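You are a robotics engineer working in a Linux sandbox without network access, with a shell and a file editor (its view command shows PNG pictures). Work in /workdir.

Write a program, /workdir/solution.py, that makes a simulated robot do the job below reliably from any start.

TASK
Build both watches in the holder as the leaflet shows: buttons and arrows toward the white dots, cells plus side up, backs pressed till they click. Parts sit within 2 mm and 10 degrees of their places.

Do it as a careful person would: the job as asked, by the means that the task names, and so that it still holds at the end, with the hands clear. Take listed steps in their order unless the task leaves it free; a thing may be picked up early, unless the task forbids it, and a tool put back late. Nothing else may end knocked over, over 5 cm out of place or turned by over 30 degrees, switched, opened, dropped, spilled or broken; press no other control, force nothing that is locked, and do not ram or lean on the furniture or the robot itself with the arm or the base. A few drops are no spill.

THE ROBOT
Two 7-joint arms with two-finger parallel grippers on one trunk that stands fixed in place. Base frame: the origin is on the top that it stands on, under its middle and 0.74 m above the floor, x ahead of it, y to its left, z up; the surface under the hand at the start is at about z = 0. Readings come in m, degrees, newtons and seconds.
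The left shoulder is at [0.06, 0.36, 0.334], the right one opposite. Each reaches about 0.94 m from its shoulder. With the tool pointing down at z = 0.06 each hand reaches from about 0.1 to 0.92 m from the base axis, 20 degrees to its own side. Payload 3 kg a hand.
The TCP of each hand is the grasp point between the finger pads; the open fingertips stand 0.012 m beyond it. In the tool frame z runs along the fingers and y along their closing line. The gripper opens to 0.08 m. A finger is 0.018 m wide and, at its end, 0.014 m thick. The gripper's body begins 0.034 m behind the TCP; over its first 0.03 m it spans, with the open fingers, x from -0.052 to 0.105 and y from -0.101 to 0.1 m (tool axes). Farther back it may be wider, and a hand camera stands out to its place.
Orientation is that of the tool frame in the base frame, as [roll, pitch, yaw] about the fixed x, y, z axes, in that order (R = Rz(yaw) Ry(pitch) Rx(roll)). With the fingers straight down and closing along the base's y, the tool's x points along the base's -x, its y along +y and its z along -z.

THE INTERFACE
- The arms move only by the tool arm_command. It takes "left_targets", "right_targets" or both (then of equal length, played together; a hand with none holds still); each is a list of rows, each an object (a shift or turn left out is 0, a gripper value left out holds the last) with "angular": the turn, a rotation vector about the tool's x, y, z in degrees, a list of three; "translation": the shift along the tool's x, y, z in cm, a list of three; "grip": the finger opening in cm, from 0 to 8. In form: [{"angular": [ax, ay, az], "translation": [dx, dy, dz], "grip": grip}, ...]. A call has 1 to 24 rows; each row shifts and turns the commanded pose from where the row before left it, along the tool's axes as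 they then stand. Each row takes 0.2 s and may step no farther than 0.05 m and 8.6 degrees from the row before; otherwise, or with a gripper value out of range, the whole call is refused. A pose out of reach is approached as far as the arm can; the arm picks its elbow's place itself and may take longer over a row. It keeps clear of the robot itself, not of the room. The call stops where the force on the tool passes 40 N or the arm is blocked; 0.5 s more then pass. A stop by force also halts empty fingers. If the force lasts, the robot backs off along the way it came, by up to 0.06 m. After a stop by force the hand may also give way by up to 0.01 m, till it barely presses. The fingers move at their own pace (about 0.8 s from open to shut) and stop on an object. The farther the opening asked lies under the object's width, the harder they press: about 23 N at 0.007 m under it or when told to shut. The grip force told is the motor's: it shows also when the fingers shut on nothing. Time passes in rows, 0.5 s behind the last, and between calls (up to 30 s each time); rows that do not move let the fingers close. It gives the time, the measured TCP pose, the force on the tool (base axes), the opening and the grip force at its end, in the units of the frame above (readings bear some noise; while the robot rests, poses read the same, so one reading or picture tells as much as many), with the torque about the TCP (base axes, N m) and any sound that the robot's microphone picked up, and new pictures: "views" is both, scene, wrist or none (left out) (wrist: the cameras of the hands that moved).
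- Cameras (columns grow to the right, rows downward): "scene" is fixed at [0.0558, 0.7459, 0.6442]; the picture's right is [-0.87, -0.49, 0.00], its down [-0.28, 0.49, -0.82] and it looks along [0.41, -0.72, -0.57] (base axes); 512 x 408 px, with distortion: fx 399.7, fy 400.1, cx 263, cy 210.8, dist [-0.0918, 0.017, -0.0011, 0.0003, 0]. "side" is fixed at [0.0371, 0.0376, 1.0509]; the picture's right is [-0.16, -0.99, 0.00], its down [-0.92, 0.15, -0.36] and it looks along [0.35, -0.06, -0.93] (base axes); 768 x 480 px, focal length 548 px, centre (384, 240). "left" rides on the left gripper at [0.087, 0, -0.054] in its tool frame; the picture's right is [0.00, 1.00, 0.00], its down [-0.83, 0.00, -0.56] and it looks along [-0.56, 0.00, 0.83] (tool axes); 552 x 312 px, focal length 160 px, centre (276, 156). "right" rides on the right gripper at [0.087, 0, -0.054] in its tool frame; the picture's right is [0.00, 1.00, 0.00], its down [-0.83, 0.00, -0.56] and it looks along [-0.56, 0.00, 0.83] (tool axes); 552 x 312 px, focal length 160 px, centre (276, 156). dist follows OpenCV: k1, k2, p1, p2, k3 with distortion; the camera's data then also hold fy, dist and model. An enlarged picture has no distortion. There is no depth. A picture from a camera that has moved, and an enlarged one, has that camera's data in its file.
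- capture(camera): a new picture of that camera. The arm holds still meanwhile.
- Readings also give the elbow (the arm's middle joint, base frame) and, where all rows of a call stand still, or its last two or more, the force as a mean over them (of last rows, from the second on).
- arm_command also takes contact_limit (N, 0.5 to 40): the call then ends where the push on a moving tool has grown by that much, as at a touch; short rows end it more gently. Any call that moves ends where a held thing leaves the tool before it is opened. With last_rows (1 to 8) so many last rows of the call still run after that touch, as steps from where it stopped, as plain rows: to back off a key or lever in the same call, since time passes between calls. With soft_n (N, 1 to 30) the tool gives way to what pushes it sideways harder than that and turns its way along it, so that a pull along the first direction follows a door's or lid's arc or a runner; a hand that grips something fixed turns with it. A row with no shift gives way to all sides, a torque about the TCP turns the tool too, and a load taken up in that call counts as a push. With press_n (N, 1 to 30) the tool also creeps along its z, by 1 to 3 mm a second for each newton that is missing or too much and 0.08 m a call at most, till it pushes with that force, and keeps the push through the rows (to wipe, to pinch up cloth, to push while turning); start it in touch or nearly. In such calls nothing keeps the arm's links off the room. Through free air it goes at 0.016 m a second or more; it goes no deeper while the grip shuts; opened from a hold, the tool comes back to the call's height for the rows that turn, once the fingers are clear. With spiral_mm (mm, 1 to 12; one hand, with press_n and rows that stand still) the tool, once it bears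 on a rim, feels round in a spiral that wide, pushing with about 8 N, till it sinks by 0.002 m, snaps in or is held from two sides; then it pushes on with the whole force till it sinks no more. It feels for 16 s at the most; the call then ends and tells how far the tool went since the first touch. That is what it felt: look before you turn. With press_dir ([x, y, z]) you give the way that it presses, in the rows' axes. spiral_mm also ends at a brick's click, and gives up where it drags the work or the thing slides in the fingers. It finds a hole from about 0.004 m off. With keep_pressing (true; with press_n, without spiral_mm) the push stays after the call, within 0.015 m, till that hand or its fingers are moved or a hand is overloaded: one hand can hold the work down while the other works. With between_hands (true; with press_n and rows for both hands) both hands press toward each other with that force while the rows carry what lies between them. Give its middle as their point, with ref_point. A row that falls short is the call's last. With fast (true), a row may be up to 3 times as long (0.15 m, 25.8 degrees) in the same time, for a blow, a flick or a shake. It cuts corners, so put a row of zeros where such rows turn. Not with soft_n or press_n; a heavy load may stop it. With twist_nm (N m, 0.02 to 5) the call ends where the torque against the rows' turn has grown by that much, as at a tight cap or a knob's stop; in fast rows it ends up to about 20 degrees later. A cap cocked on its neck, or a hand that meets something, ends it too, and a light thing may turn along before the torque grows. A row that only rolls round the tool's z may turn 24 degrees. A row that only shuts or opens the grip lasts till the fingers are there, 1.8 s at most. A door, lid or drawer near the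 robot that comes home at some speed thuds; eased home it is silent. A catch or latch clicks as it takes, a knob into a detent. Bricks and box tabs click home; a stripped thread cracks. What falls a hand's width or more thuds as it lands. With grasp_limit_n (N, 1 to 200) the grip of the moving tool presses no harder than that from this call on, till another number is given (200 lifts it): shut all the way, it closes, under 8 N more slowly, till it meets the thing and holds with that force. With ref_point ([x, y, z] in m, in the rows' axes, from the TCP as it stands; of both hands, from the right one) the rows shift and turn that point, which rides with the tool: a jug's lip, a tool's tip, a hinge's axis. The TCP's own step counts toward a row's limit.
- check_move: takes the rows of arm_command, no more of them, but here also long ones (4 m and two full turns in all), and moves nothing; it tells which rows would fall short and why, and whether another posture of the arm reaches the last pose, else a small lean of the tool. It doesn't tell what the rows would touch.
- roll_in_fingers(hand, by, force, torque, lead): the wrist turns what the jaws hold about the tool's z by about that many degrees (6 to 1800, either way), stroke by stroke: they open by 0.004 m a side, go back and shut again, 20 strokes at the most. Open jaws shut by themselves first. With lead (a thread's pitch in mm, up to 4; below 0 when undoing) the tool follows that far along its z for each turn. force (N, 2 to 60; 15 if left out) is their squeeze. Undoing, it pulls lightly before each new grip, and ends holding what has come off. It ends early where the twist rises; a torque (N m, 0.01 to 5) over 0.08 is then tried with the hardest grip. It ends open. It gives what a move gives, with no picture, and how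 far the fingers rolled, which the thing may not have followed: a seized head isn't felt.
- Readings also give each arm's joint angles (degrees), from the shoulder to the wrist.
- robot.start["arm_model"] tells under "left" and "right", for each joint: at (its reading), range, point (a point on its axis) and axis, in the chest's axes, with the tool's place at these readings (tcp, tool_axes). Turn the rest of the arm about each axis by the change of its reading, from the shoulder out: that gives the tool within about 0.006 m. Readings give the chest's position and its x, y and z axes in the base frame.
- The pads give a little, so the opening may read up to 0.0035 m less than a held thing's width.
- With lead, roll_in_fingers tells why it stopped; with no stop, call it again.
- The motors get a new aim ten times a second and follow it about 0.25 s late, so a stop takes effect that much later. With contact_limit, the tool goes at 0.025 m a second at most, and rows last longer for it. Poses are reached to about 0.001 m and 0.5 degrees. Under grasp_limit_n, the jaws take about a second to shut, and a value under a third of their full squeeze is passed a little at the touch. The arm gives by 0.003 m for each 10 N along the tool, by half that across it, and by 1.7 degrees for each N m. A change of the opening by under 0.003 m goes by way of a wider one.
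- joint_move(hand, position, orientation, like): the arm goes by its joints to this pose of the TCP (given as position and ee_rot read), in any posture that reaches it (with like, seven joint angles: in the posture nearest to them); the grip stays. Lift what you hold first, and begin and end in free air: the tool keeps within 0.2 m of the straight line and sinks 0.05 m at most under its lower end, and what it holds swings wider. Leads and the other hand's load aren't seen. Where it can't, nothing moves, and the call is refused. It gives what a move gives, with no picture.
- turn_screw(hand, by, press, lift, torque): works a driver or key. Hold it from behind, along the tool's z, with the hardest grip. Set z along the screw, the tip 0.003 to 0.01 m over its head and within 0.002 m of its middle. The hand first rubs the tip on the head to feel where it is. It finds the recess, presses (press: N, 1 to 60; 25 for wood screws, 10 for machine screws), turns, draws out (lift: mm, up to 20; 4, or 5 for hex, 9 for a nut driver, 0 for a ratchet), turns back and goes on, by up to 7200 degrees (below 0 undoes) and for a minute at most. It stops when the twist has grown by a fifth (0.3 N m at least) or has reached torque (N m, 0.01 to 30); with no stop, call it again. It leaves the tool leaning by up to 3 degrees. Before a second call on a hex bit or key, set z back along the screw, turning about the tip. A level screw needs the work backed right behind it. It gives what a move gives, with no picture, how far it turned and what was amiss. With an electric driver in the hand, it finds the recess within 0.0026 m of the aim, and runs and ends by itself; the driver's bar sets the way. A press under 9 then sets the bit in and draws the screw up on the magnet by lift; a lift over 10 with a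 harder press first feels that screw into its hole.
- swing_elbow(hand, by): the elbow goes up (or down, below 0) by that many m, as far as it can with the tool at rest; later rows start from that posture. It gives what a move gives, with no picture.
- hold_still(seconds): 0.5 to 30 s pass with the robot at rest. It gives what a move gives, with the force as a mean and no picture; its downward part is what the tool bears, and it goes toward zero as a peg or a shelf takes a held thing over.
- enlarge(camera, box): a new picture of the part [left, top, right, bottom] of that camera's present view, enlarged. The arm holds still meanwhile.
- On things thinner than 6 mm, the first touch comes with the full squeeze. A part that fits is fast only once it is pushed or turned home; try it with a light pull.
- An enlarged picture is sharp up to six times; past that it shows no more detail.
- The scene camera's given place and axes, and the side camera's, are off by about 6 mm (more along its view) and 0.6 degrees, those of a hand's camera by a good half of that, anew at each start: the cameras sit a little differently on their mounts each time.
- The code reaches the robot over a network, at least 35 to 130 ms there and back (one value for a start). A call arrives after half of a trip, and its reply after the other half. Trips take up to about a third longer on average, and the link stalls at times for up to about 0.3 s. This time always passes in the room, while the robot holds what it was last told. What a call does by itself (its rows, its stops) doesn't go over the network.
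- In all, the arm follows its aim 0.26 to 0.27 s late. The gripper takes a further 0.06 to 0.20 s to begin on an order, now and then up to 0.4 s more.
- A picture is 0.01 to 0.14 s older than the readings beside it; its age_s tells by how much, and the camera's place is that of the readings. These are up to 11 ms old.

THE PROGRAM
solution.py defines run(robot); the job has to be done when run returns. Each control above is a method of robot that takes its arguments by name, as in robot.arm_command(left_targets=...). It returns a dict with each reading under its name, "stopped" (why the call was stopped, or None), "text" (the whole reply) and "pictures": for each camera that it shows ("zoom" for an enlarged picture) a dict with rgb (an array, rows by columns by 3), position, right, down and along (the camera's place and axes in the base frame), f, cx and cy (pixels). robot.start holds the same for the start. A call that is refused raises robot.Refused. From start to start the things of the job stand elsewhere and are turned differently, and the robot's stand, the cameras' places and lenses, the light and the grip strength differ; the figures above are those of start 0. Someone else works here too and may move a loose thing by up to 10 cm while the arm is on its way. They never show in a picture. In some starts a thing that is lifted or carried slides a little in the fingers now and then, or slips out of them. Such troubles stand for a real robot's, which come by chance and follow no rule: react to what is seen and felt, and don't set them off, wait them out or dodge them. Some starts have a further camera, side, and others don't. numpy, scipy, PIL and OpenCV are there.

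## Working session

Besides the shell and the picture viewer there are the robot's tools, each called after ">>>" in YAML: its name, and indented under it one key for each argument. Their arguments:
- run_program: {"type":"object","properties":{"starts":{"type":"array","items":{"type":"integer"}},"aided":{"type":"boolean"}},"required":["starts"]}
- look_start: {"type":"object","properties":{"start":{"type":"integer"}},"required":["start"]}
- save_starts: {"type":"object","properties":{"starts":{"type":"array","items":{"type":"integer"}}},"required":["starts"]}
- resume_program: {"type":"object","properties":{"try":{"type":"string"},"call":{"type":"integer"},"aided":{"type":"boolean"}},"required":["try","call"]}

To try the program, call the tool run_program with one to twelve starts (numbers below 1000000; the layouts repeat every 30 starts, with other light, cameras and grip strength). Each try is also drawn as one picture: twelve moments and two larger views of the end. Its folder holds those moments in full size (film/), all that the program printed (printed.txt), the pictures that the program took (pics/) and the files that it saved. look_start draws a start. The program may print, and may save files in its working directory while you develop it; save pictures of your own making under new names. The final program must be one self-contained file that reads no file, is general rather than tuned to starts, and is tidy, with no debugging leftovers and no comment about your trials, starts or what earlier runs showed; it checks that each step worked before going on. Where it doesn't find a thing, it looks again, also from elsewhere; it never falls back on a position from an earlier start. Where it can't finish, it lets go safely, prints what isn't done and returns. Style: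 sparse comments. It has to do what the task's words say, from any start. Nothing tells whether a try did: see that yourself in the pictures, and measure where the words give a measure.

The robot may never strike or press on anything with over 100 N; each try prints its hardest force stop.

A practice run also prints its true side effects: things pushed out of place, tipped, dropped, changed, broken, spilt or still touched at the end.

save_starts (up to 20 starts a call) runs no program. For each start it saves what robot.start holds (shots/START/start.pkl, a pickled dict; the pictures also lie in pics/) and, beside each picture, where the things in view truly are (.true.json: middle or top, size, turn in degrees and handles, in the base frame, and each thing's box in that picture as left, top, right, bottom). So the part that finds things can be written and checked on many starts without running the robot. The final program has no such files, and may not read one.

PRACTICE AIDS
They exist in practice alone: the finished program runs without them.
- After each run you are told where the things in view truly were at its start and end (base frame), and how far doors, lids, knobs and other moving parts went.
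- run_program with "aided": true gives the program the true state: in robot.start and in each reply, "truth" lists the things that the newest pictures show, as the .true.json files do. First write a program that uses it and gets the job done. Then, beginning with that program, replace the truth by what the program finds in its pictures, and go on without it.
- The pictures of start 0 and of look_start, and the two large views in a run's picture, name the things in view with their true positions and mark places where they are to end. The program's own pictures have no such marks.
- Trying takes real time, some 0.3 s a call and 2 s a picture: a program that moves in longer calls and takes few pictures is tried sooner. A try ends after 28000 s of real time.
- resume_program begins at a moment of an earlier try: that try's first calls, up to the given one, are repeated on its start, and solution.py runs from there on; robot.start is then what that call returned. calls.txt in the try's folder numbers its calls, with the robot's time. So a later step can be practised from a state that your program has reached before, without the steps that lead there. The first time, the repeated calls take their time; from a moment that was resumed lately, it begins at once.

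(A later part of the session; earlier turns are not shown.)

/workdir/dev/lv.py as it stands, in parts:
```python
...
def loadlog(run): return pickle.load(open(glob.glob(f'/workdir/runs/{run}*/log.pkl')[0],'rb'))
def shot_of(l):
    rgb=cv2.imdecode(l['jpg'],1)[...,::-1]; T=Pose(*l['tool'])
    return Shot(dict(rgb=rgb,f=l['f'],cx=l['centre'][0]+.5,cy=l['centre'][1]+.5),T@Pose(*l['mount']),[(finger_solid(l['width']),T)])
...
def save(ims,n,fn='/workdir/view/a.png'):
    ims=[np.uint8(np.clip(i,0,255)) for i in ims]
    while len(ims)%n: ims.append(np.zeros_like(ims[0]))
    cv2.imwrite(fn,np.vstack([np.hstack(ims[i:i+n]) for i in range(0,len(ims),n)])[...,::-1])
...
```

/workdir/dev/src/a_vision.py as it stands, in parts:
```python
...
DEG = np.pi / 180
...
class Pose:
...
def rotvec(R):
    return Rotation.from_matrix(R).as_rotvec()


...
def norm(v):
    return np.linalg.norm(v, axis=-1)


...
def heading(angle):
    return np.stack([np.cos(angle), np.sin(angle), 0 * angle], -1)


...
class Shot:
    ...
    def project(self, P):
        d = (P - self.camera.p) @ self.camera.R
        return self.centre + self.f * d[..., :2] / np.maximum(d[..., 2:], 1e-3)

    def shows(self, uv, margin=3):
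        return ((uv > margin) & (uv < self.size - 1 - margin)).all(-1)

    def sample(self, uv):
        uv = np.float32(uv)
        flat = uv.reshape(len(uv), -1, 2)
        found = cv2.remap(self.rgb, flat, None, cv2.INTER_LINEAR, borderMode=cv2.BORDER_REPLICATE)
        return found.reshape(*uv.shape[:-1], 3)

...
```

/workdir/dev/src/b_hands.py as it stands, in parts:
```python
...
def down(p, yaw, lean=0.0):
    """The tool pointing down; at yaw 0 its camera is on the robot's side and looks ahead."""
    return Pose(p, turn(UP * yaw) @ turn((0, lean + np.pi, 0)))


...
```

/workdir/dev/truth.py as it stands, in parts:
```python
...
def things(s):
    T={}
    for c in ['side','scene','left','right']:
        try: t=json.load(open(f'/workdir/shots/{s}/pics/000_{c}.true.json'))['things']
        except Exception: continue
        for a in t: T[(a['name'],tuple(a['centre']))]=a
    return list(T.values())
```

View /workdir/start0/pics/000_side.png

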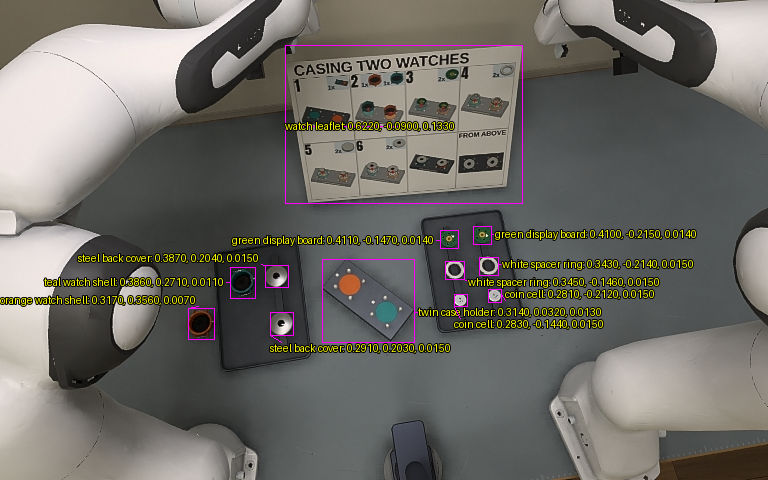

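```bash
cd /workdir && cat dev/truth.py && cat dev/layouts.py && cat dev/reach.py && python - <<'E'
import sys; sys.path.insert(0,'dev')
from lv import *
L=loadlog('012_start7')
for i,l in enumerate(L): print(i,l['hand'],l['by'][:2],l['f'],l['centre'],l.get('thing',{}).get('name'))
import json
print(json.dumps(L[3]['truth'])[:3000] if L[3]['truth'] else None)
E
```

```text
import json,numpy as np
def things(s):
    T={}
    for c in ['side','scene','left','right']:
        try: t=json.load(open(f'/workdir/shots/{s}/pics/000_{c}.true.json'))['things']
        except Exception: continue
        for a in t: T[(a['name'],tuple(a['centre']))]=a
    return list(T.values())
import json,glob
for s in range(30):
    T={}
    best=[]
    for c in ['side','scene']:
        t=json.load(open(f'shots/{s}/pics/000_{c}.true.json'))['things']
        for a in t:
            T[(a['name'],tuple(a['centre']))]=a
    print(s,len(T),' | '.join(f"{a['name'].split()[0][:3]}{a['name'].split()[-1][:2]} {a['centre'][0]*1000:.0f},{a['centre'][1]*1000:.0f},{a['centre'][2]*1000:.0f} y{a['yaw']:.0f}"+(f" T{a['tilt']}" if a['tilt'] else '') for a in sorted(T.values(),key=lambda a:a['name'])))
import sys; sys.path.insert(0,'dev')
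from truth import *
S={'L':np.array([.06,.36]),'R':np.array([.06,-.36])}
for s in range(30):
    T=things(s); H=[t for t in T if 'holder' in t['name']][0]; Lf=[t for t in T if 'leaflet' in t['name']][0]
    u=np.array([np.cos(np.radians(H['yaw'])),np.sin(np.radians(H['yaw']))]); pads=[np.array(H['centre'][:2])+k*.045*u for k in (1,-1)]
    a=np.radians(Lf['yaw']); ax=np.array([np.cos(a),np.sin(a)]); nrm=np.array([-ax[1],ax[0]]); nrm*=np.sign(nrm[0]); c=np.array(Lf['centre'][:2])-nrm*.096
    def dl(p):
        d=p-c; return np.hypot(max(abs(d@ax)-.21,0),max(-d@nrm,0))
    out=[]
    for t in T:
        if 'holder' in t['name'] or 'leaflet' in t['name']: continue
        p=np.array(t['centre'][:2]); ps=pads[:1] if 'orange' in t['name'] else pads[1:] if 'teal' in t['name'] else pads
        m=min(max(min(min(r-.29,.795-r) for r in (np.linalg.norm(p-sh),np.linalg.norm(q-sh))) for sh in S.values()) for q in ps)
        out.append((m,t['name'].split()[-1],dl(p)))
    print(s,len(T),'pads r', [(k,int(1000*np.linalg.norm(q-sh))) for q in pads for k,sh in S.items()],'post',int(1000*min(np.linalg.norm(q) for q in pads)),'leaf pad',int(1000*min(dl(q) for q in pads)),'leaf part',min((int(o[2]*1000),o[1]) for o in out),'bad',[(int(m*1000),n) for m,n,_ in out if m<0.005])
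0 left ['calibrate', 'run'] 382.3 [276.7  -5.3] None
1 right ['calibrate', 'run'] 383.6 [276.7  -7. ] None
2 right ['run', 'run'] 428.0 [546.2 415.5] None
3 right ['run', 'run'] 428.0 [546.2 114.2] None
4 right ['run', 'run'] 428.0 [  4.8 415.5] None
5 right ['run', 'run'] 428.0 [  4.8 114.2] None
6 right ['run', 'run'] 963.1 [41.5 89.5] green display board
7 right ['run', 'run'] 963.1 [ 29.5 251.5] white spacer ring
8 right ['run', 'run'] 963.1 [ 17.5 419.5] coin cell
9 right ['run', 'run'] 963.1 [209.5  89.5] green display board
10 right ['run', 'run'] 963.1 [209.5 251.5] white spacer ring
11 right ['run', 'run'] 963.1 [203.5 419.5] coin cell
12 right ['run', 'run'] 428.0 [546.2 415.5] None
13 right ['run', 'run'] 428.0 [546.2 114.2] None
14 right ['run', 'run'] 428.0 [  4.8 415.5] None
15 right ['run', 'run'] 428.0 [  4.8 114.2] None
16 right ['run', 'run'] 963.1 [545.5 -12.5] teal watch shell
17 right ['run', 'run'] 963.1 [179.5 131.5] steel back cover
18 right ['run', 'run'] 963.1 [167.5 377.5] steel back cover
[{"name": "twin case holder", "centre": [0.324, 0.147, 0.013], "size": [0.17, 0.076, 0.026], "yaw": -82.0, "tilt": 0, "foot_top_z": [0.0, 0.026]}, {"name": "teal watch shell", "centre": [0.454, 0.158, 0.007], "size": [0.049, 0.057, 0.014], "yaw": -37.0, "tilt": 0, "foot_top_z": [0.0, 0.014]}, {"name": "green display board", "centre": [0.405, -0.054, 0.014], "size": [0.035, 0.037, 0.004], "yaw": -65.0, "tilt": 0, "foot_top_z": [0.012, 0.016]}, {"name": "white spacer ring", "centre": [0.34, -0.054, 0.015], "size": [0.037, 0.037, 0.005], "yaw": -90.0, "tilt": 0, "foot_top_z": [0.012, 0.017]}, {"name": "coin cell", "centre": [0.278, -0.054, 0.015], "size": [0.024, 0.024, 0.005], "yaw": -90.0, "tilt": 0, "foot_top_z": [0.012, 0.017]}, {"name": "orange watch shell",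 "centre": [0.309, 0.481, 0.007], "size": [0.049, 0.057, 0.014], "yaw": -160.0, "tilt": 0, "foot_top_z": [0.0, 0.014]}, {"name": "green display board", "centre": [0.405, -0.122, 0.014], "size": [0.035, 0.037, 0.004], "yaw": -110.0, "tilt": 0, "foot_top_z": [0.012, 0.016]}, {"name": "white spacer ring", "centre": [0.339, -0.122, 0.015], "size": [0.037, 0.037, 0.005], "yaw": -90.0, "tilt": 0, "foot_top_z": [0.012, 0.017]}, {"name": "coin cell", "centre": [0.277, -0.122, 0.015], "size": [0.024, 0.024, 0.005], "yaw": -50.0, "tilt": 0, "foot_top_z": [0.012, 0.017]}, {"name": "steel back cover", "centre": [0.388, 0.309, 0.015], "size": [0.044, 0.044, 0.006], "yaw": -90.0, "tilt": 0, "foot_top_z": [0.012, 0.018]}, {"name": "steel back cover", "centre": [0.292, 0.309, 0.015], "size": [0.044, 0.044, 0.006], "yaw": -90.0, "tilt": 0, "foot_top_z": [0.012, 0.018]}, {"name": "movement tray", "centre": [0.339, -0.088, 0.006], "size": [0.17, 0.24, 0.012], "yaw": -90.0, "tilt": 0, "foot_top_z": [0.0, 0.012]}, {"name": "case tray", "centre": [0.34, 0.345, 0.006], "size": [0.17, 0.24, 0.012], "yaw": -90.0, "tilt": 0, "foot_top_z": [0.0, 0.012]}]
```

```bash
cd /workdir && cat > dev/s1.py <<'E'
import sys; sys.path.insert(0,'dev')
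from lv import *
def ortho(shots,x0=0.0,x1=0.66,y0=-0.48,y1=0.62,z=0.015,res=1e-3):
    X,Y=np.meshgrid(np.arange(x1,x0,-res),np.arange(y1,y0,-res),indexing='ij')
    P=np.stack([X,Y,0*X+z],-1)
    im=np.zeros(X.shape+(3,),np.float32); best=np.full(X.shape,1e9)
    for s in shots:
        uv=s.project(P); ok=s.shows(uv,1); d=norm(P-s.camera.p)
        ok&=d<best; im[ok]=s.sample(uv)[ok]; best[ok]=d[ok]
    return im
if __name__=='__main__':
    ims=[]
    for st in sys.argv[1:]:
        L=loadlog(f'012_start{st}/..//012_start{st}')
        T=[shot_of(l) for l in L if l['by'][0]=='run' and 'thing' not in l]
        ims.append(cv2.resize(ortho(T),None,fx=.8,fy=.8,interpolation=cv2.INTER_AREA))
    save(ims,2)
E
sed -i 's#def loadlog(run): .*#def loadlog(run): return pickle.load(open((glob.glob(f"/workdir/runs/{run}/log.pkl") or glob.glob(f"/workdir/runs/{run}*/log.pkl"))[0],"rb"))#' dev/lv.py
sed -i "s#f'012_start{st}/..//012_start{st}'#f'012_start{st}'#" dev/s1.py
python dev/s1.py 0 1 2 7 9 10
```

```text
(no output)
```

View /workdir/view/a.png

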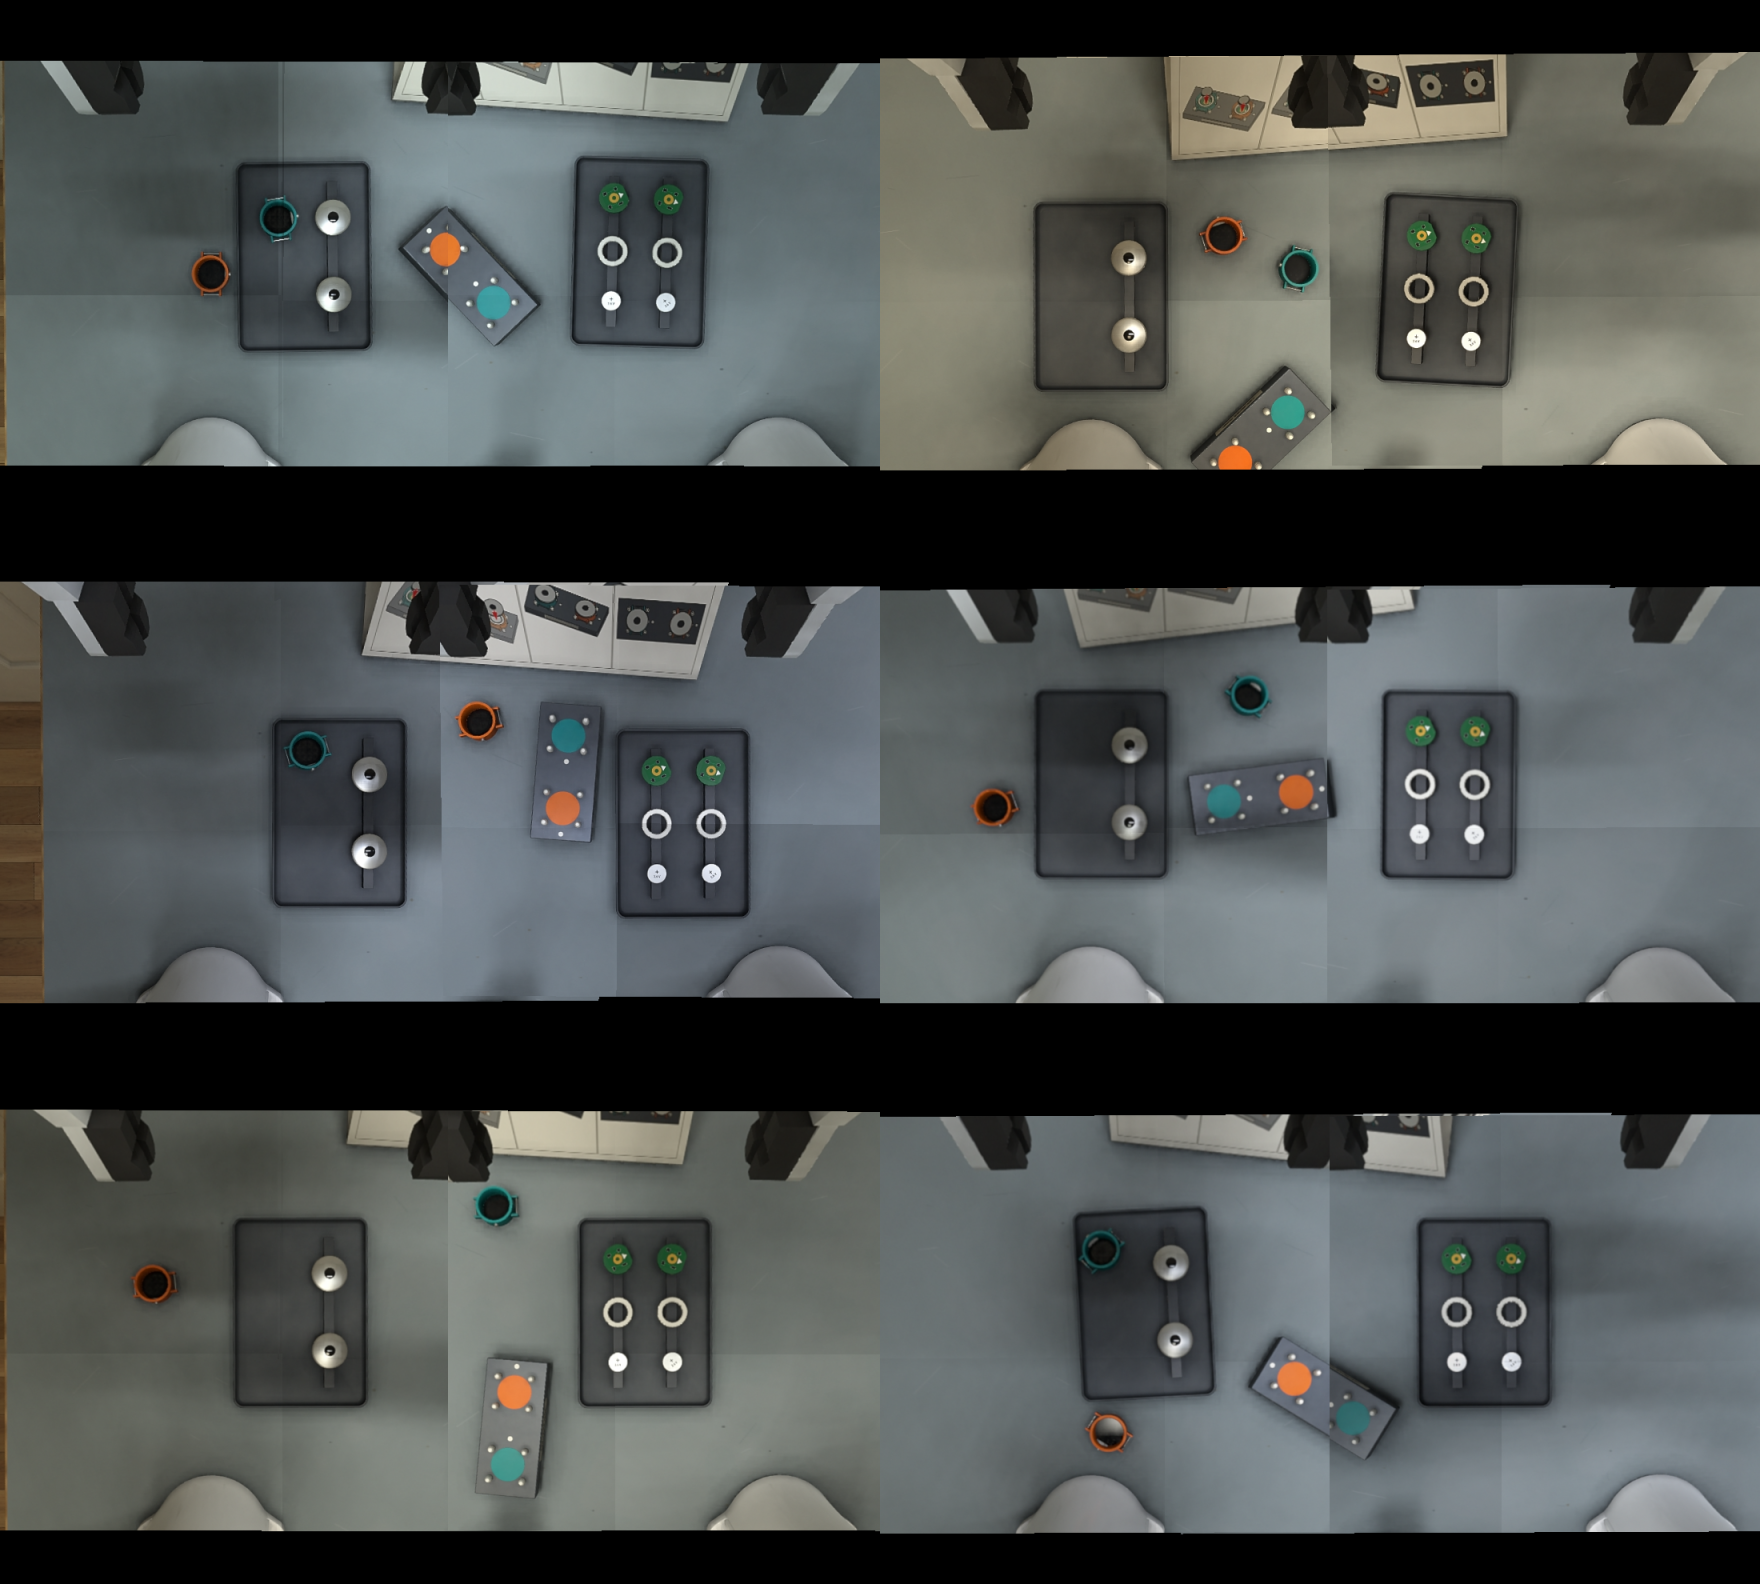

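```bash
cd /workdir
cat > dev/s2.py <<'E'
import sys; sys.path.insert(0,'dev')
from lv import *
from s1 import ortho
from truth import things
STARTS=[0,1,2,7,9,10,13,14,20,22,26,27]
def circle_score(im,r):
    s=cv2.GaussianBlur(np.log(im+8),(0,0),1.0)
    gy,gx=np.gradient(s,axis=(0,1)); t=((gx+1j*gy)**2).mean(2); g=np.sqrt(abs(t)); f=t/(abs(t)+1e-9)*g/(g+.03)
    k=np.arange(-30,31); z=k+1j*k[:,None]; K=np.exp(-((abs(z)-r)/1.2)**2); K=K/K.sum()*(z/(abs(z)+1e-9))**2
    return cv2.filter2D(f.real,-1,K.real)+cv2.filter2D(f.imag,-1,K.imag)
from collections import defaultdict
D=defaultdict(list)
for st in STARTS:
    L=loadlog(f'012_start{st}'); T=[shot_of(l) for l in L if l['by'][0]=='run' and 'thing' not in l]
    for tiles in (T[:4],T[4:]):
        im=ortho(tiles); med=np.median(im[im.sum(2)>0],0); rel=np.log((im+4)/(med+4))
        S={r:circle_score(im,r) for r in (12.3,18.5,21.5)}
        items=[]
        for t in things(st):
            n=t['name'].split()
            if 'holder' in n:
                for k,c in ((1,'opad'),(-1,'tpad')): items.append((c,np.array(t['centre'])+k*.045*heading(np.array(t['yaw']*DEG)),21.5))
            elif n[-1] in('shell','board','ring','cell','cover'): items.append((n[0][0]+n[-1],np.array(t['centre']),dict(shell=21.5,board=18.5,ring=18.5,cell=12.3,cover=21.5)[n[-1]]))
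        for n,p,r in items:
            if abs(p[1]-tiles[0].camera.p[1])>.3 or p[0]<.11: continue
            i,j=int((.66-p[0])*1e3),int((.62-p[1])*1e3)
            w=S[r][i-9:i+10,j-9:j+10]; a,b=np.unravel_index(w.argmax(),w.shape); i+=a-9;j+=b-9
            k=np.arange(-30,31); rr=abs(k+1j*k[:,None]); pa=rel[i-30:i+31,j-30:j+31]
            f=[w.max()]
            for lo,hi in ((0,10),(14,17),(20,23)):
                m=np.median(pa[(rr>=lo)&(rr<=hi)],0); f+=[m.mean(),m[0]-m[1],m[2]-m[1]]
            D[n].append(f)
for n,v in D.items():
    v=np.array(v); print(n,len(v)); print('  min',v.min(0)); print('  med',np.median(v,0)); print('  max',v.max(0))
E
python dev/s2.py
```

```text
opad 18
  min [ 0.75 -0.34  0.57 -1.04 -0.35  0.58 -1.1  -0.33  0.24 -0.32]
  med [ 0.79  0.02  0.7  -0.84  0.01  0.71 -0.86 -0.07  0.44 -0.22]
  max [ 0.81  0.24  0.78 -0.54  0.23  0.78 -0.56  0.19  0.53 -0.14]
tpad 22
  min [ 0.63 -0.3  -1.15 -0.03 -0.31 -1.23 -0.02 -0.38 -0.48 -0.01]
  med [ 0.72 -0.02 -0.97  0.   -0.04 -1.02  0.   -0.1  -0.36  0.04]
  max [ 0.76  0.1  -0.61  0.04  0.09 -0.62  0.04  0.06 -0.23  0.07]
gboard 24
  min [ 0.66 -0.68 -0.52 -0.6  -0.86 -0.83 -0.51 -0.97 -0.03 -0.  ]
  med [ 0.68 -0.39 -0.31 -0.53 -0.55 -0.67 -0.42 -0.66 -0.01  0.03]
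  max [ 0.71 -0.22 -0.03 -0.39 -0.37 -0.5  -0.32 -0.55  0.02  0.06]
wring 24
  min [ 0.87 -0.71  0.    0.02  0.5   0.04 -0.06 -0.73  0.    0.01]
  med [ 0.88 -0.52  0.03  0.04  0.59  0.07 -0.04 -0.6   0.02  0.04]
  max [ 0.89 -0.04  0.05  0.08  0.94  0.08 -0.03 -0.22  0.03  0.07]
ccell 24
  min [ 0.84  0.62 -0.01 -0.04 -0.68 -0.    0.01 -0.6   0.    0.03]
  med [ 0.88  0.77  0.04  0.01 -0.53  0.02  0.05 -0.44  0.01  0.05]
  max [ 0.91  1.1   0.1   0.07 -0.2   0.03  0.08 -0.11  0.03  0.06]
tshell 17
  min [ 0.75 -1.75 -0.15 -0.12 -2.05 -0.88 -0.12 -0.88 -1.02 -0.03]
  med [ 0.81 -1.47  0.04 -0.03 -1.67 -0.24 -0.01 -0.3  -0.87  0.  ]
  max [ 0.84 -1.04  0.11  0.05 -1.24 -0.13  0.05  0.09 -0.67  0.03]
oshell 15
  min [ 0.79 -1.88  0.02 -0.12 -1.95  0.07 -0.82 -0.49  0.57 -0.91]
  med [ 0.83 -1.41  0.09 -0.03 -1.54  0.23 -0.34 -0.22  0.66 -0.66]
  max [ 0.85 -0.04  0.16  0.09 -0.33  0.67 -0.01  0.35  0.71 -0.42]
scover 24
  min [ 0.83 -0.31  0.03 -0.09 -0.15  0.03 -0.1  -0.34  0.05 -0.1 ]
  med [ 0.84  0.32  0.05 -0.01  0.27  0.06 -0.03 -0.01  0.07 -0.05]
  max [ 0.86  0.69  0.08  0.04  0.68  0.08  0.02  0.15  0.09 -0.02]
```

```bash
cd /workdir && cat > dev/s3.py <<'E'
import sys; sys.path.insert(0,'dev')
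from lv import *
STARTS=[0,1,2,7,9,10,13,14,20,22,26,27]
ims=[]
for st in STARTS:
    for l in loadlog(f'012_start{st}'):
        t=l.get('thing')
        if t and sys.argv[1] in t['name']:
            s=shot_of(l); u,v=s.project(np.array(t['centre'])); 
            ims.append(cv2.getRectSubPix(s.rgb,(220,200),(float(u),float(v))))
save(ims[:24],8)
E
python dev/s3.py shell
```

```text
(no output)
```

View /workdir/view/a.png

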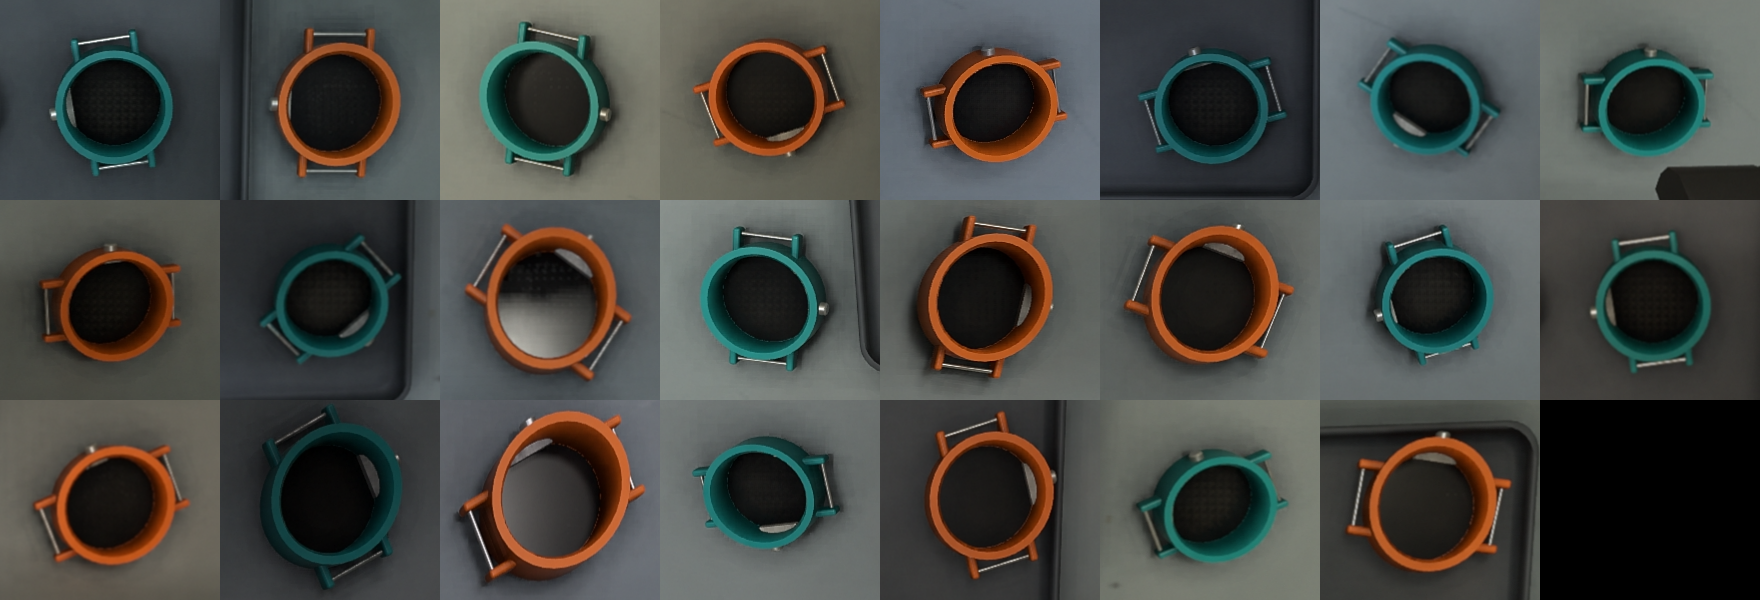

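```bash
cd /workdir && cat runs/012_start1/calls.txt | cut -c1-330 | head -12; grep -v '\[call' runs/012_start1/printed.txt | cut -c1-250 | head; grep -v '\[call' runs/012_start2/printed.txt | cut -c1-250 | head; ls runs/012_start1; python - <<'E'
import sys; sys.path.insert(0,'dev')
from lv import *
for st in (1,2,0):
  for l in loadlog(f'012_start{st}')[2:6]:
    T=Pose(*l['tool']); print(st,l['hand'],l['t'],T.p*1000,rotvec(T.R@down((0,0,0),0,20*DEG).R.T)/DEG)
E
python dev/reach.py | grep -v "bad \[\]" | cut -c1-260
```

```text
1 3.1 s arm_command
2 3.2 s enlarge
3 7.5 s arm_command
4 7.7 s enlarge
5 10.8 s arm_command
6 10.9 s enlarge
7 11.1 s enlarge
8 11.2 s enlarge
9 11.4 s enlarge
10 11.5 s capture
11 11.7 s enlarge
12 11.8 s enlarge
left True True [ 85.27  -0.88 -55.83] [ 0.01 -0.05 -0.06] 0.08
right True True [ 84.4    0.89 -46.24] [ 0.02 -0.11 -0.25] 0.08
left True [  5.4 -30.4   8.5 149.4   8.7  80.4   9.2]
left False [ 25.8  17.4  32.8 101.9   7.9  74.   55.5]
real 16 s, cpu 2 s, calls 26 pictures 20
left True True [ 85.98  -0.59 -56.06] [-0.01 -0.03  0.03] 0.08
right True True [ 86.33  -0.02 -56.81] [0.02 0.05 0.13] 0.0799
right False [  6.8 -22.4  22.5 142.1  17.5  77.8  20. ]
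right True [37.1 39.  35.2 71.4 -3.  83.  67.6]
real 16 s, cpu 2 s, calls 26 pictures 20
calls.txt
film
film.png
log.pkl
pics
printed.txt
solution.py
1 left 10.8 [348.8 267.4 307.8] [-0.1  -0.07  0.2 ]
1 left 10.8 [348.8 267.4 307.8] [-0.1  -0.07  0.21]
1 left 10.8 [348.8 267.4 307.8] [-0.1  -0.07  0.21]
1 left 10.8 [348.8 267.4 307.8] [-0.1  -0.07  0.2 ]
2 right 11.3 [ 350.7 -148.6  305.2] [-0.09  0.02 -0.18]
2 right 11.3 [ 350.7 -148.6  305.2] [-0.09  0.02 -0.18]
2 right 11.3 [ 350.7 -148.6  305.2] [-0.08  0.01 -0.18]
2 right 11.3 [ 350.7 -148.6  305.2] [-0.09  0.01 -0.18]
0 right 11.0 [ 349.2 -151.1  308.5] [-0.06  0.03 -0.05]
0 right 11.0 [ 349.2 -151.1  308.5] [-0.06  0.03 -0.05]
0 right 11.0 [ 349.2 -151.1  308.5] [-0.06  0.03 -0.06]
0 right 11.0 [ 349.2 -151.1  308.5] [-0.06  0.03 -0.05]
7 13 pads r [('L', 373), ('R', 535), ('L', 307), ('R', 608)] post 345 leaf pad 216 leaf part (86, 'shell') bad [(-13, 'shell')]
13 13 pads r [('L', 380), ('R', 360), ('L', 291), ('R', 445)] post 148 leaf pad 321 leaf part (77, 'shell') bad [(1, 'cell'), (1, 'ring'), (1, 'cell'), (1, 'tray')]
20 14 pads r [('L', 286), ('R', 446), ('L', 329), ('R', 455)] post 149 leaf pad 305 leaf part (76, 'board') bad [(1, 'shell'), (-3, 'cell')]
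22 13 pads r [('L', 396), ('R', 427), ('L', 453), ('R', 471)] post 260 leaf pad 66 leaf part (114, 'board') bad [(2, 'shell')]
```

```bash
cd /workdir && grep -rhi "short" runs/*/printed.txt | cut -c1-420 | sort | uniq -c | sort -rn | awk 'NR<=14'; grep -h '\[call' runs/012_start1/printed.txt | cut -c1-300 | head -3
```

```text
      3 CHECK left [0.187, 0.336, 0.02] {'stopped': None, 'left hand would fall short': 'row 2, 3 (row 2: joint 4 at its end (1 is at the shoulder); short by 0.137 m and 0.0 degrees; no clear posture reaches the last pose from here)', 'pictures': {}} | left hand would fall short: row 2, 3 (row 2: joint 4 at its end (1 is at the shoulder); short by 0.137 m and 0.0 degrees; no clear posture reaches the last pose from here)
      1 CHECK left [0.217, 0.417, 0.02] {'stopped': None, 'left hand would fall short': 'row 2, 3 (row 2: joint 4 at its end (1 is at the shoulder); short by 0.126 m and 0.0 degrees; no clear posture reaches the last pose from here; it does with the tool turned by [0.0, 30.0, 0.0] degrees about the base axes)', 'pictures': {}} | left hand would fall short: row 2, 3 (row 2: joint 4 at its end (1 is at the shoulder); short by 
      1 CHECK left [0.217, 0.417, 0.02] {'stopped': None, 'left hand would fall short': 'row 2, 3 (row 2: joint 4 at its end (1 is at the shoulder); short by 0.126 m and 0.0 degrees; no clear posture reaches the last pose from here; it does with the tool turned by [-21.0, 21.0, 0.0] degrees about the base axes)', 'pictures': {}} | left hand would fall short: row 2, 3 (row 2: joint 4 at its end (1 is at the shoulder); short b
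      1 CHECK left [0.217, 0.417, 0.02] {'stopped': None, 'left hand would fall short': 'row 2, 3 (row 2: joint 4 at its end (1 is at the shoulder); short by 0.125 m and 0.0 degrees; no clear posture reaches the last pose from here; it does with the tool turned by [-21.0, 21.0, 0.0] degrees about the base axes)', 'pictures': {}} | left hand would fall short: row 2, 3 (row 2: joint 4 at its end (1 is at the shoulder); short b
      1 CHECK left [0.217, 0.417, 0.02] {'stopped': None, 'left hand would fall short': "row 2, 3 (row 2: the arm would meet the robot's body; short by 0.143 m and 0.0 degrees; another posture of the arm reaches the last pose)", 'pictures': {}} | left hand would fall short: row 2, 3 (row 2: the arm would meet the robot's body; short by 0.143 m and 0.0 degrees; another posture of the arm reaches the last pose)
      1 CHECK left [0.187, 0.336, 0.02] {'stopped': None, 'left hand would fall short': 'row 2, 3 (row 2: joint 4, 7 at its end (1 is at the shoulder); short by 0.138 m and 0.0 degrees; no clear posture reaches the last pose from here; it does with the tool turned by [-5.0, 30.0, 0.0] degrees about the base axes)', 'pictures': {}} | left hand would fall short: row 2, 3 (row 2: joint 4, 7 at its end (1 is at the shoulder); sh
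      1 CHECK left [0.1, 0, 0.03] {'stopped': None, 'left hand would fall short': "row 2, 3 (row 2: the arm would meet the robot's body; short by 0.014 m and 0.0 degrees; no clear posture reaches the last pose from here; it does with the tool turned by [-21.0, 21.0, 0.0] degrees about the base axes)", 'pictures': {}} | left hand would fall short: row 2, 3 (row 2: the arm would meet the robot's body; short by 0.014 m and 0.0 
      1 CHECK left [0.05, 0, 0.03] {'stopped': None, 'left hand would fall short': "row 2, 3 (row 2: the arm would meet the robot's body; short by 0.064 m and 0.0 degrees; no clear posture reaches the last pose from here)", 'pictures': {}} | left hand would fall short: row 2, 3 (row 2: the arm would meet the robot's body; short by 0.064 m and 0.0 degrees; no clear posture reaches the last pose from here)
      1 CHECK left [0.0, 0, 0.03] {'stopped': None, 'left hand would fall short': "row 2, 3 (row 2: the arm would meet the robot's body; short by 0.114 m and 0.0 degrees; no clear posture reaches the last pose from here)", 'pictures': {}} | left hand would fall short: row 2, 3 (row 2: the arm would meet the robot's body; short by 0.114 m and 0.0 degrees; no clear posture reaches the last pose from here)
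      [call 2 enlarge t None stopped: None {'2.38 times; it has an f, cx and cy of its own': ''} ]
      [call 4 enlarge t None stopped: None {'2.38 times; it has an f, cx and cy of its own': ''} ]
      [call 6 enlarge t None stopped: None {'2.67 times; it has an f, cx and cy of its own': ''} ]
```

```bash
cd /workdir && python dev/lv.py 009 3 1 2-16 && python - <<'E'
import sys; sys.path.insert(0,'dev')
from lv import *
for i,l in enumerate(loadlog('009')[:17]): print(i,l['by'][:3],[f[0] for f in l['fits']])
E
```

```text
0 ['calibrate', 'run', 'run'] [None]
1 ['calibrate', 'run', 'run'] [None]
2 ['look', 'locate', 'pick'] ['SHELL']
3 ['look', 'locate', 'pick'] ['SHELL']
4 ['look', 'locate', 'pick'] ['SHELL']
5 ['look', 'locate', 'place'] ['SHELL']
6 ['pad', 'place', 'run'] ['HOLDER']
7 ['look', 'place', 'run'] []
8 ['look', 'place', 'run'] []
9 ['look', 'locate', 'run'] ['SHELL']
10 ['look', 'locate', 'pick'] ['BOARD']
11 ['look', 'locate', 'pick'] ['BOARD']
12 ['look', 'locate', 'pick'] ['BOARD']
13 ['look', 'locate', 'place'] ['BOARD']
14 ['look', 'locate', 'shell'] ['SHELL']
15 ['look', 'place', 'run'] []
16 ['look', 'place', 'run'] []
```

View /workdir/view/a.png

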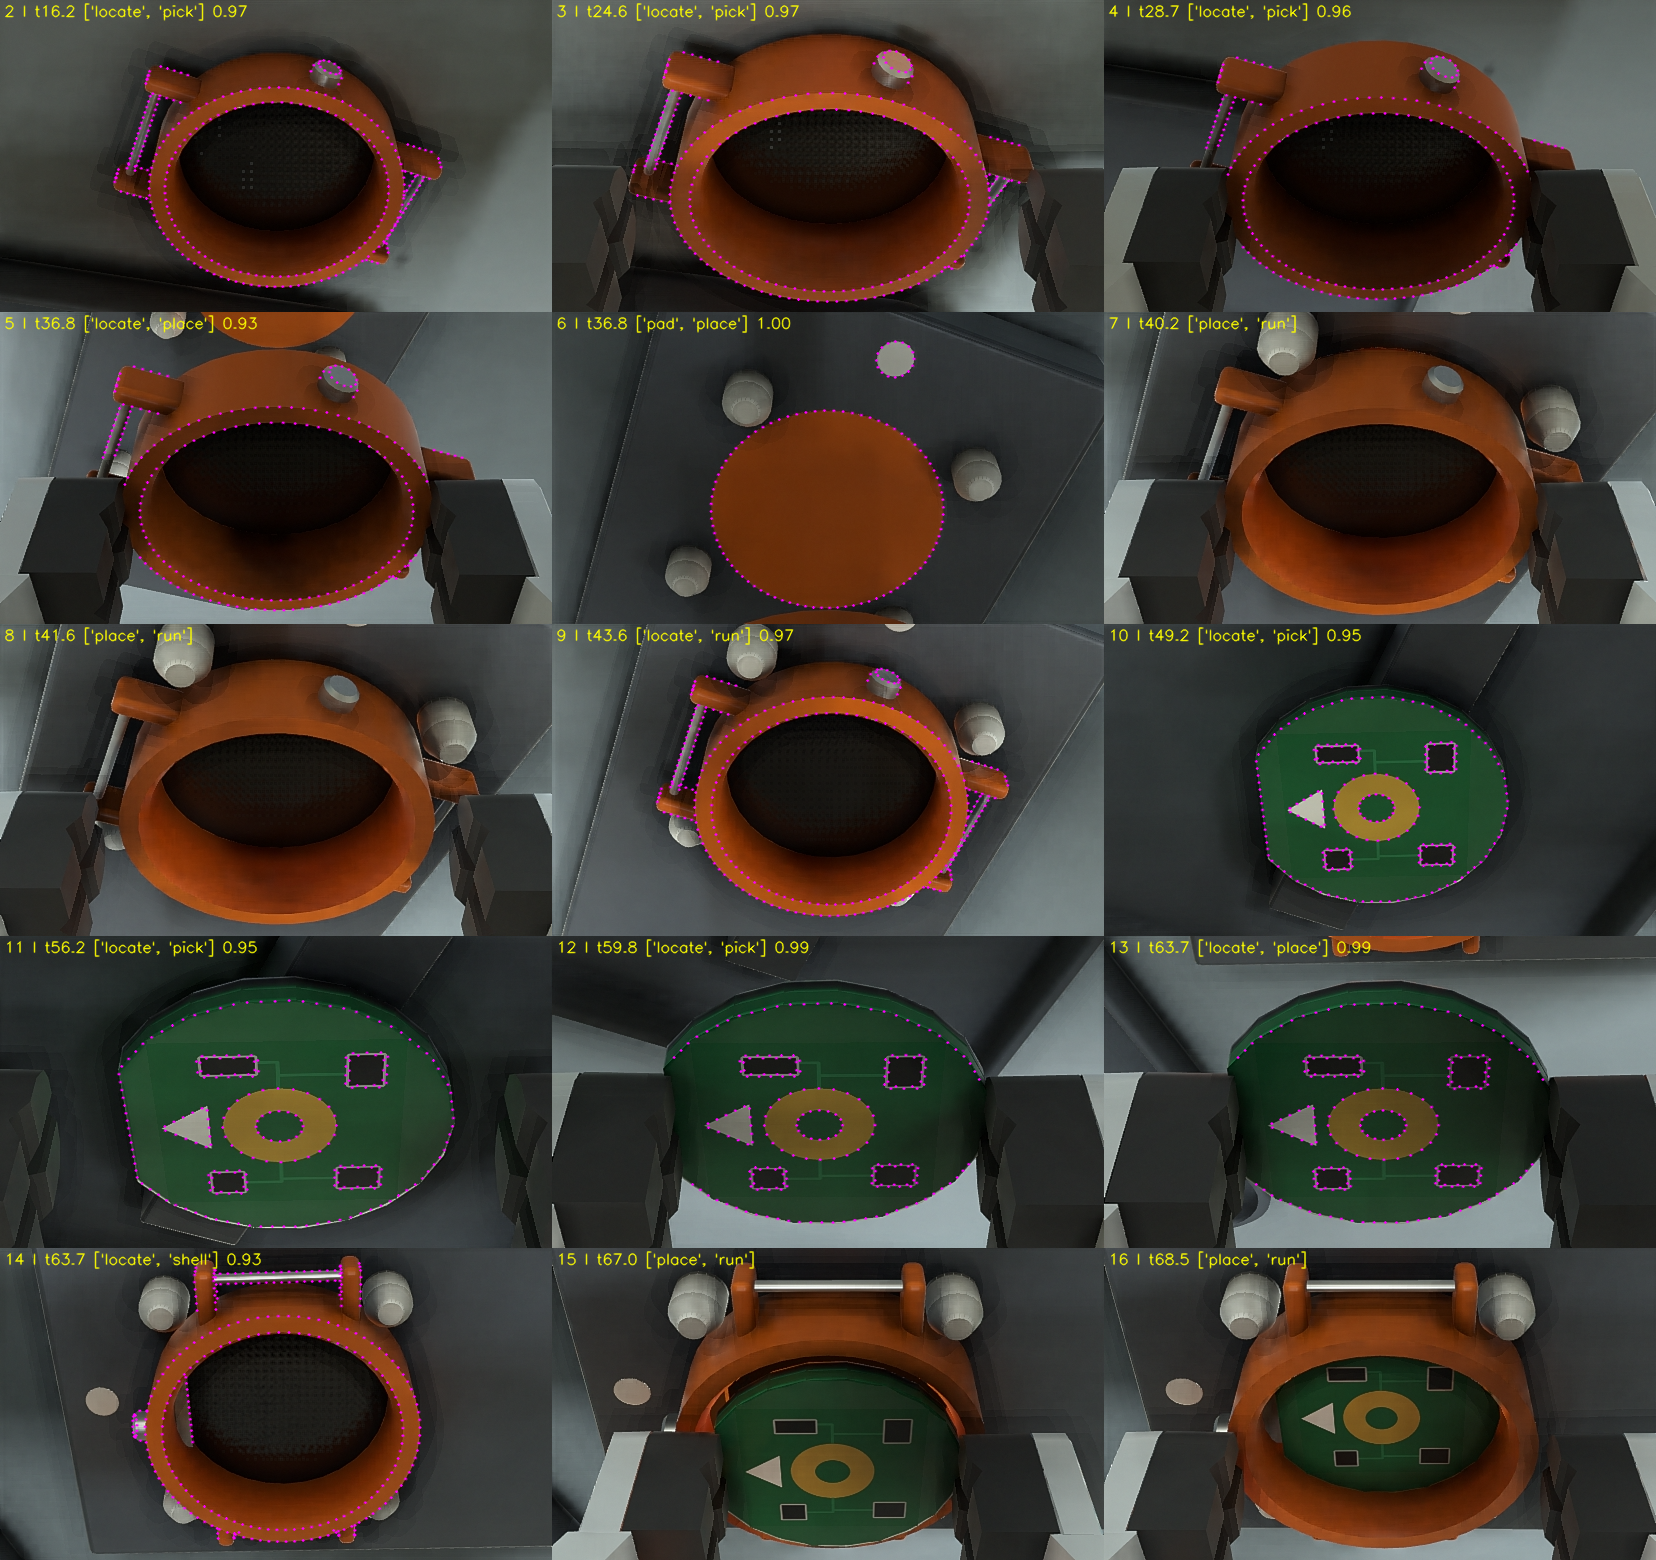

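```bash
cd /workdir && grep -rhi "short" runs/*/printed.txt | grep -v CHECK | cut -c1-600 | head -5; grep -rhi "short" runs/*/calls.txt | head -3
```

```text
(no output)
```

```bash
cd /workdir && cat dev/tune.py && python - <<'E'
import sys; sys.path.insert(0,'dev')
from lv import *
for i,l in enumerate(loadlog('009')):
    if i>16: print(i,l['by'][:3],[(f[0],round(f[3],2)) for f in l['fits']])
E
python dev/lv.py 009 3 1 18 19 21 24 25 26 27 29 32 33 34 35 37 39 41
```

```text
exec(open('/workdir/dev/dv.py').read())
exec(open('/workdir/dev/src/b_hands.py').read())
def line(a,b,radius=0.0,tag=0,n=6):
    a,b=np.array(a,float),np.array(b,float); P=a+(np.arange(n)[:,None]+.5)/n*(b-a)
    return np.vstack([edge_rows(P,unit(b-a)+0*P,r,tag) for r in ((radius,-radius) if radius else (0,))])
def circle(r,z,x=0.,tag=0):
    a=np.linspace(0,2*np.pi,72,endpoint=False); return edge_rows(r*heading(a)+[x,0,z],heading(a+np.pi/2),0,tag)
def tune(make,c,views,widths=(1.5,1,.6,.4,.3,.3),prior=1.0,slack=[.0005]*3+[.3*DEG]*3):
    names=list(c); c0=np.array([c[k] for k in names],float); x=c0.copy(); poses=[p for _,p in views]; slack=np.array(slack)
    for w in widths:
        M=make(**dict(zip(names,x))); F=[]
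        for (s,_),pose in zip(views,poses):
            eye=pose.inv()(s.camera.p); P=M.points+M.rounding[:,None]*unit(np.cross(M.tangents,eye-M.points))
            seen=s.clear(pose(P),[(M.solid,pose)]); uv=s.project(pose(P)); n=unit(s.project(pose(P+1e-4*M.tangents))-uv)[:,::-1]*[1,-1]
            o,ct=s.match(uv,n,max(2,round(w*MM*s.scale(pose.p)))); F.append((s,n,uv+o[:,None]*n,seen*np.minimum(ct/8,1)))
        def res(v):
            M=make(**dict(zip(names,v[:len(x)]))); out=[(v[:len(x)]-c0)/prior*.3,v[len(x):]]
            for i,(s,n,uv,wt) in enumerate(F):
                pose=views[i][1].nudged(v[len(x)+6*i:len(x)+6*i+6]*slack); eye=pose.inv()(s.camera.p); P=M.points+M.rounding[:,None]*unit(np.cross(M.tangents,eye-M.points))
                out.append(((s.project(pose(P))-uv)*n).sum(1)*wt)
            return np.concatenate(out)
        r=least_squares(res,np.r_[x,np.zeros(6*len(views))],loss='cauchy',f_scale=2*w,max_nfev=12); x=r.x[:len(x)]
        poses=[views[i][1].nudged(r.x[len(x)+6*i:len(x)+6*i+6]*slack) for i in range(len(views))]
    print({k:round(float(v),2) for k,v in zip(names,x)})
    for p in poses: print('  ',show(p))
    return make(**dict(zip(names,x))),poses
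17 ['look', 'locate', 'run'] [('BOARD', 0.99)]
18 ['look', 'locate', 'pick'] [('RING', 0.79)]
19 ['look', 'locate', 'pick'] [('RING', 0.74)]
20 ['look', 'locate', 'pick'] [('RING', 0.72)]
21 ['look', 'locate', 'place'] [('RING', 0.73)]
22 ['look', 'locate', 'shell'] [('SHELL', 0.95)]
23 ['look', 'place', 'run'] []
24 ['look', 'place', 'run'] []
25 ['look', 'locate', 'run'] [('RING', 0.9)]
26 ['look', 'locate', 'pick'] [('CELL', 0.76)]
27 ['look', 'locate', 'pick'] [('CELL', 0.75)]
28 ['look', 'locate', 'pick'] [('CELL', 0.69)]
29 ['look', 'locate', 'place'] [('CELL', 0.77)]
30 ['look', 'locate', 'shell'] [('SHELL', 0.91)]
31 ['look', 'place', 'run'] []
32 ['look', 'place', 'run'] []
33 ['look', 'locate', 'run'] [('CELL', 0.66)]
34 ['look', 'locate', 'pick'] [('BACK', 0.99)]
35 ['look', 'locate', 'pick'] [('BACK', 0.99)]
36 ['look', 'locate', 'pick'] [('BACK', 1.0)]
37 ['look', 'locate', 'place'] [('BACK', 0.98)]
38 ['look', 'locate', 'shell'] [('SHELL', 0.92)]
39 ['look', 'place', 'run'] []
40 ['look', 'place', 'run'] []
41 ['look', 'locate', 'run'] [('BACK', 0.99)]
42 ['look', 'locate', 'run'] [('BACK', 0.99)]
```

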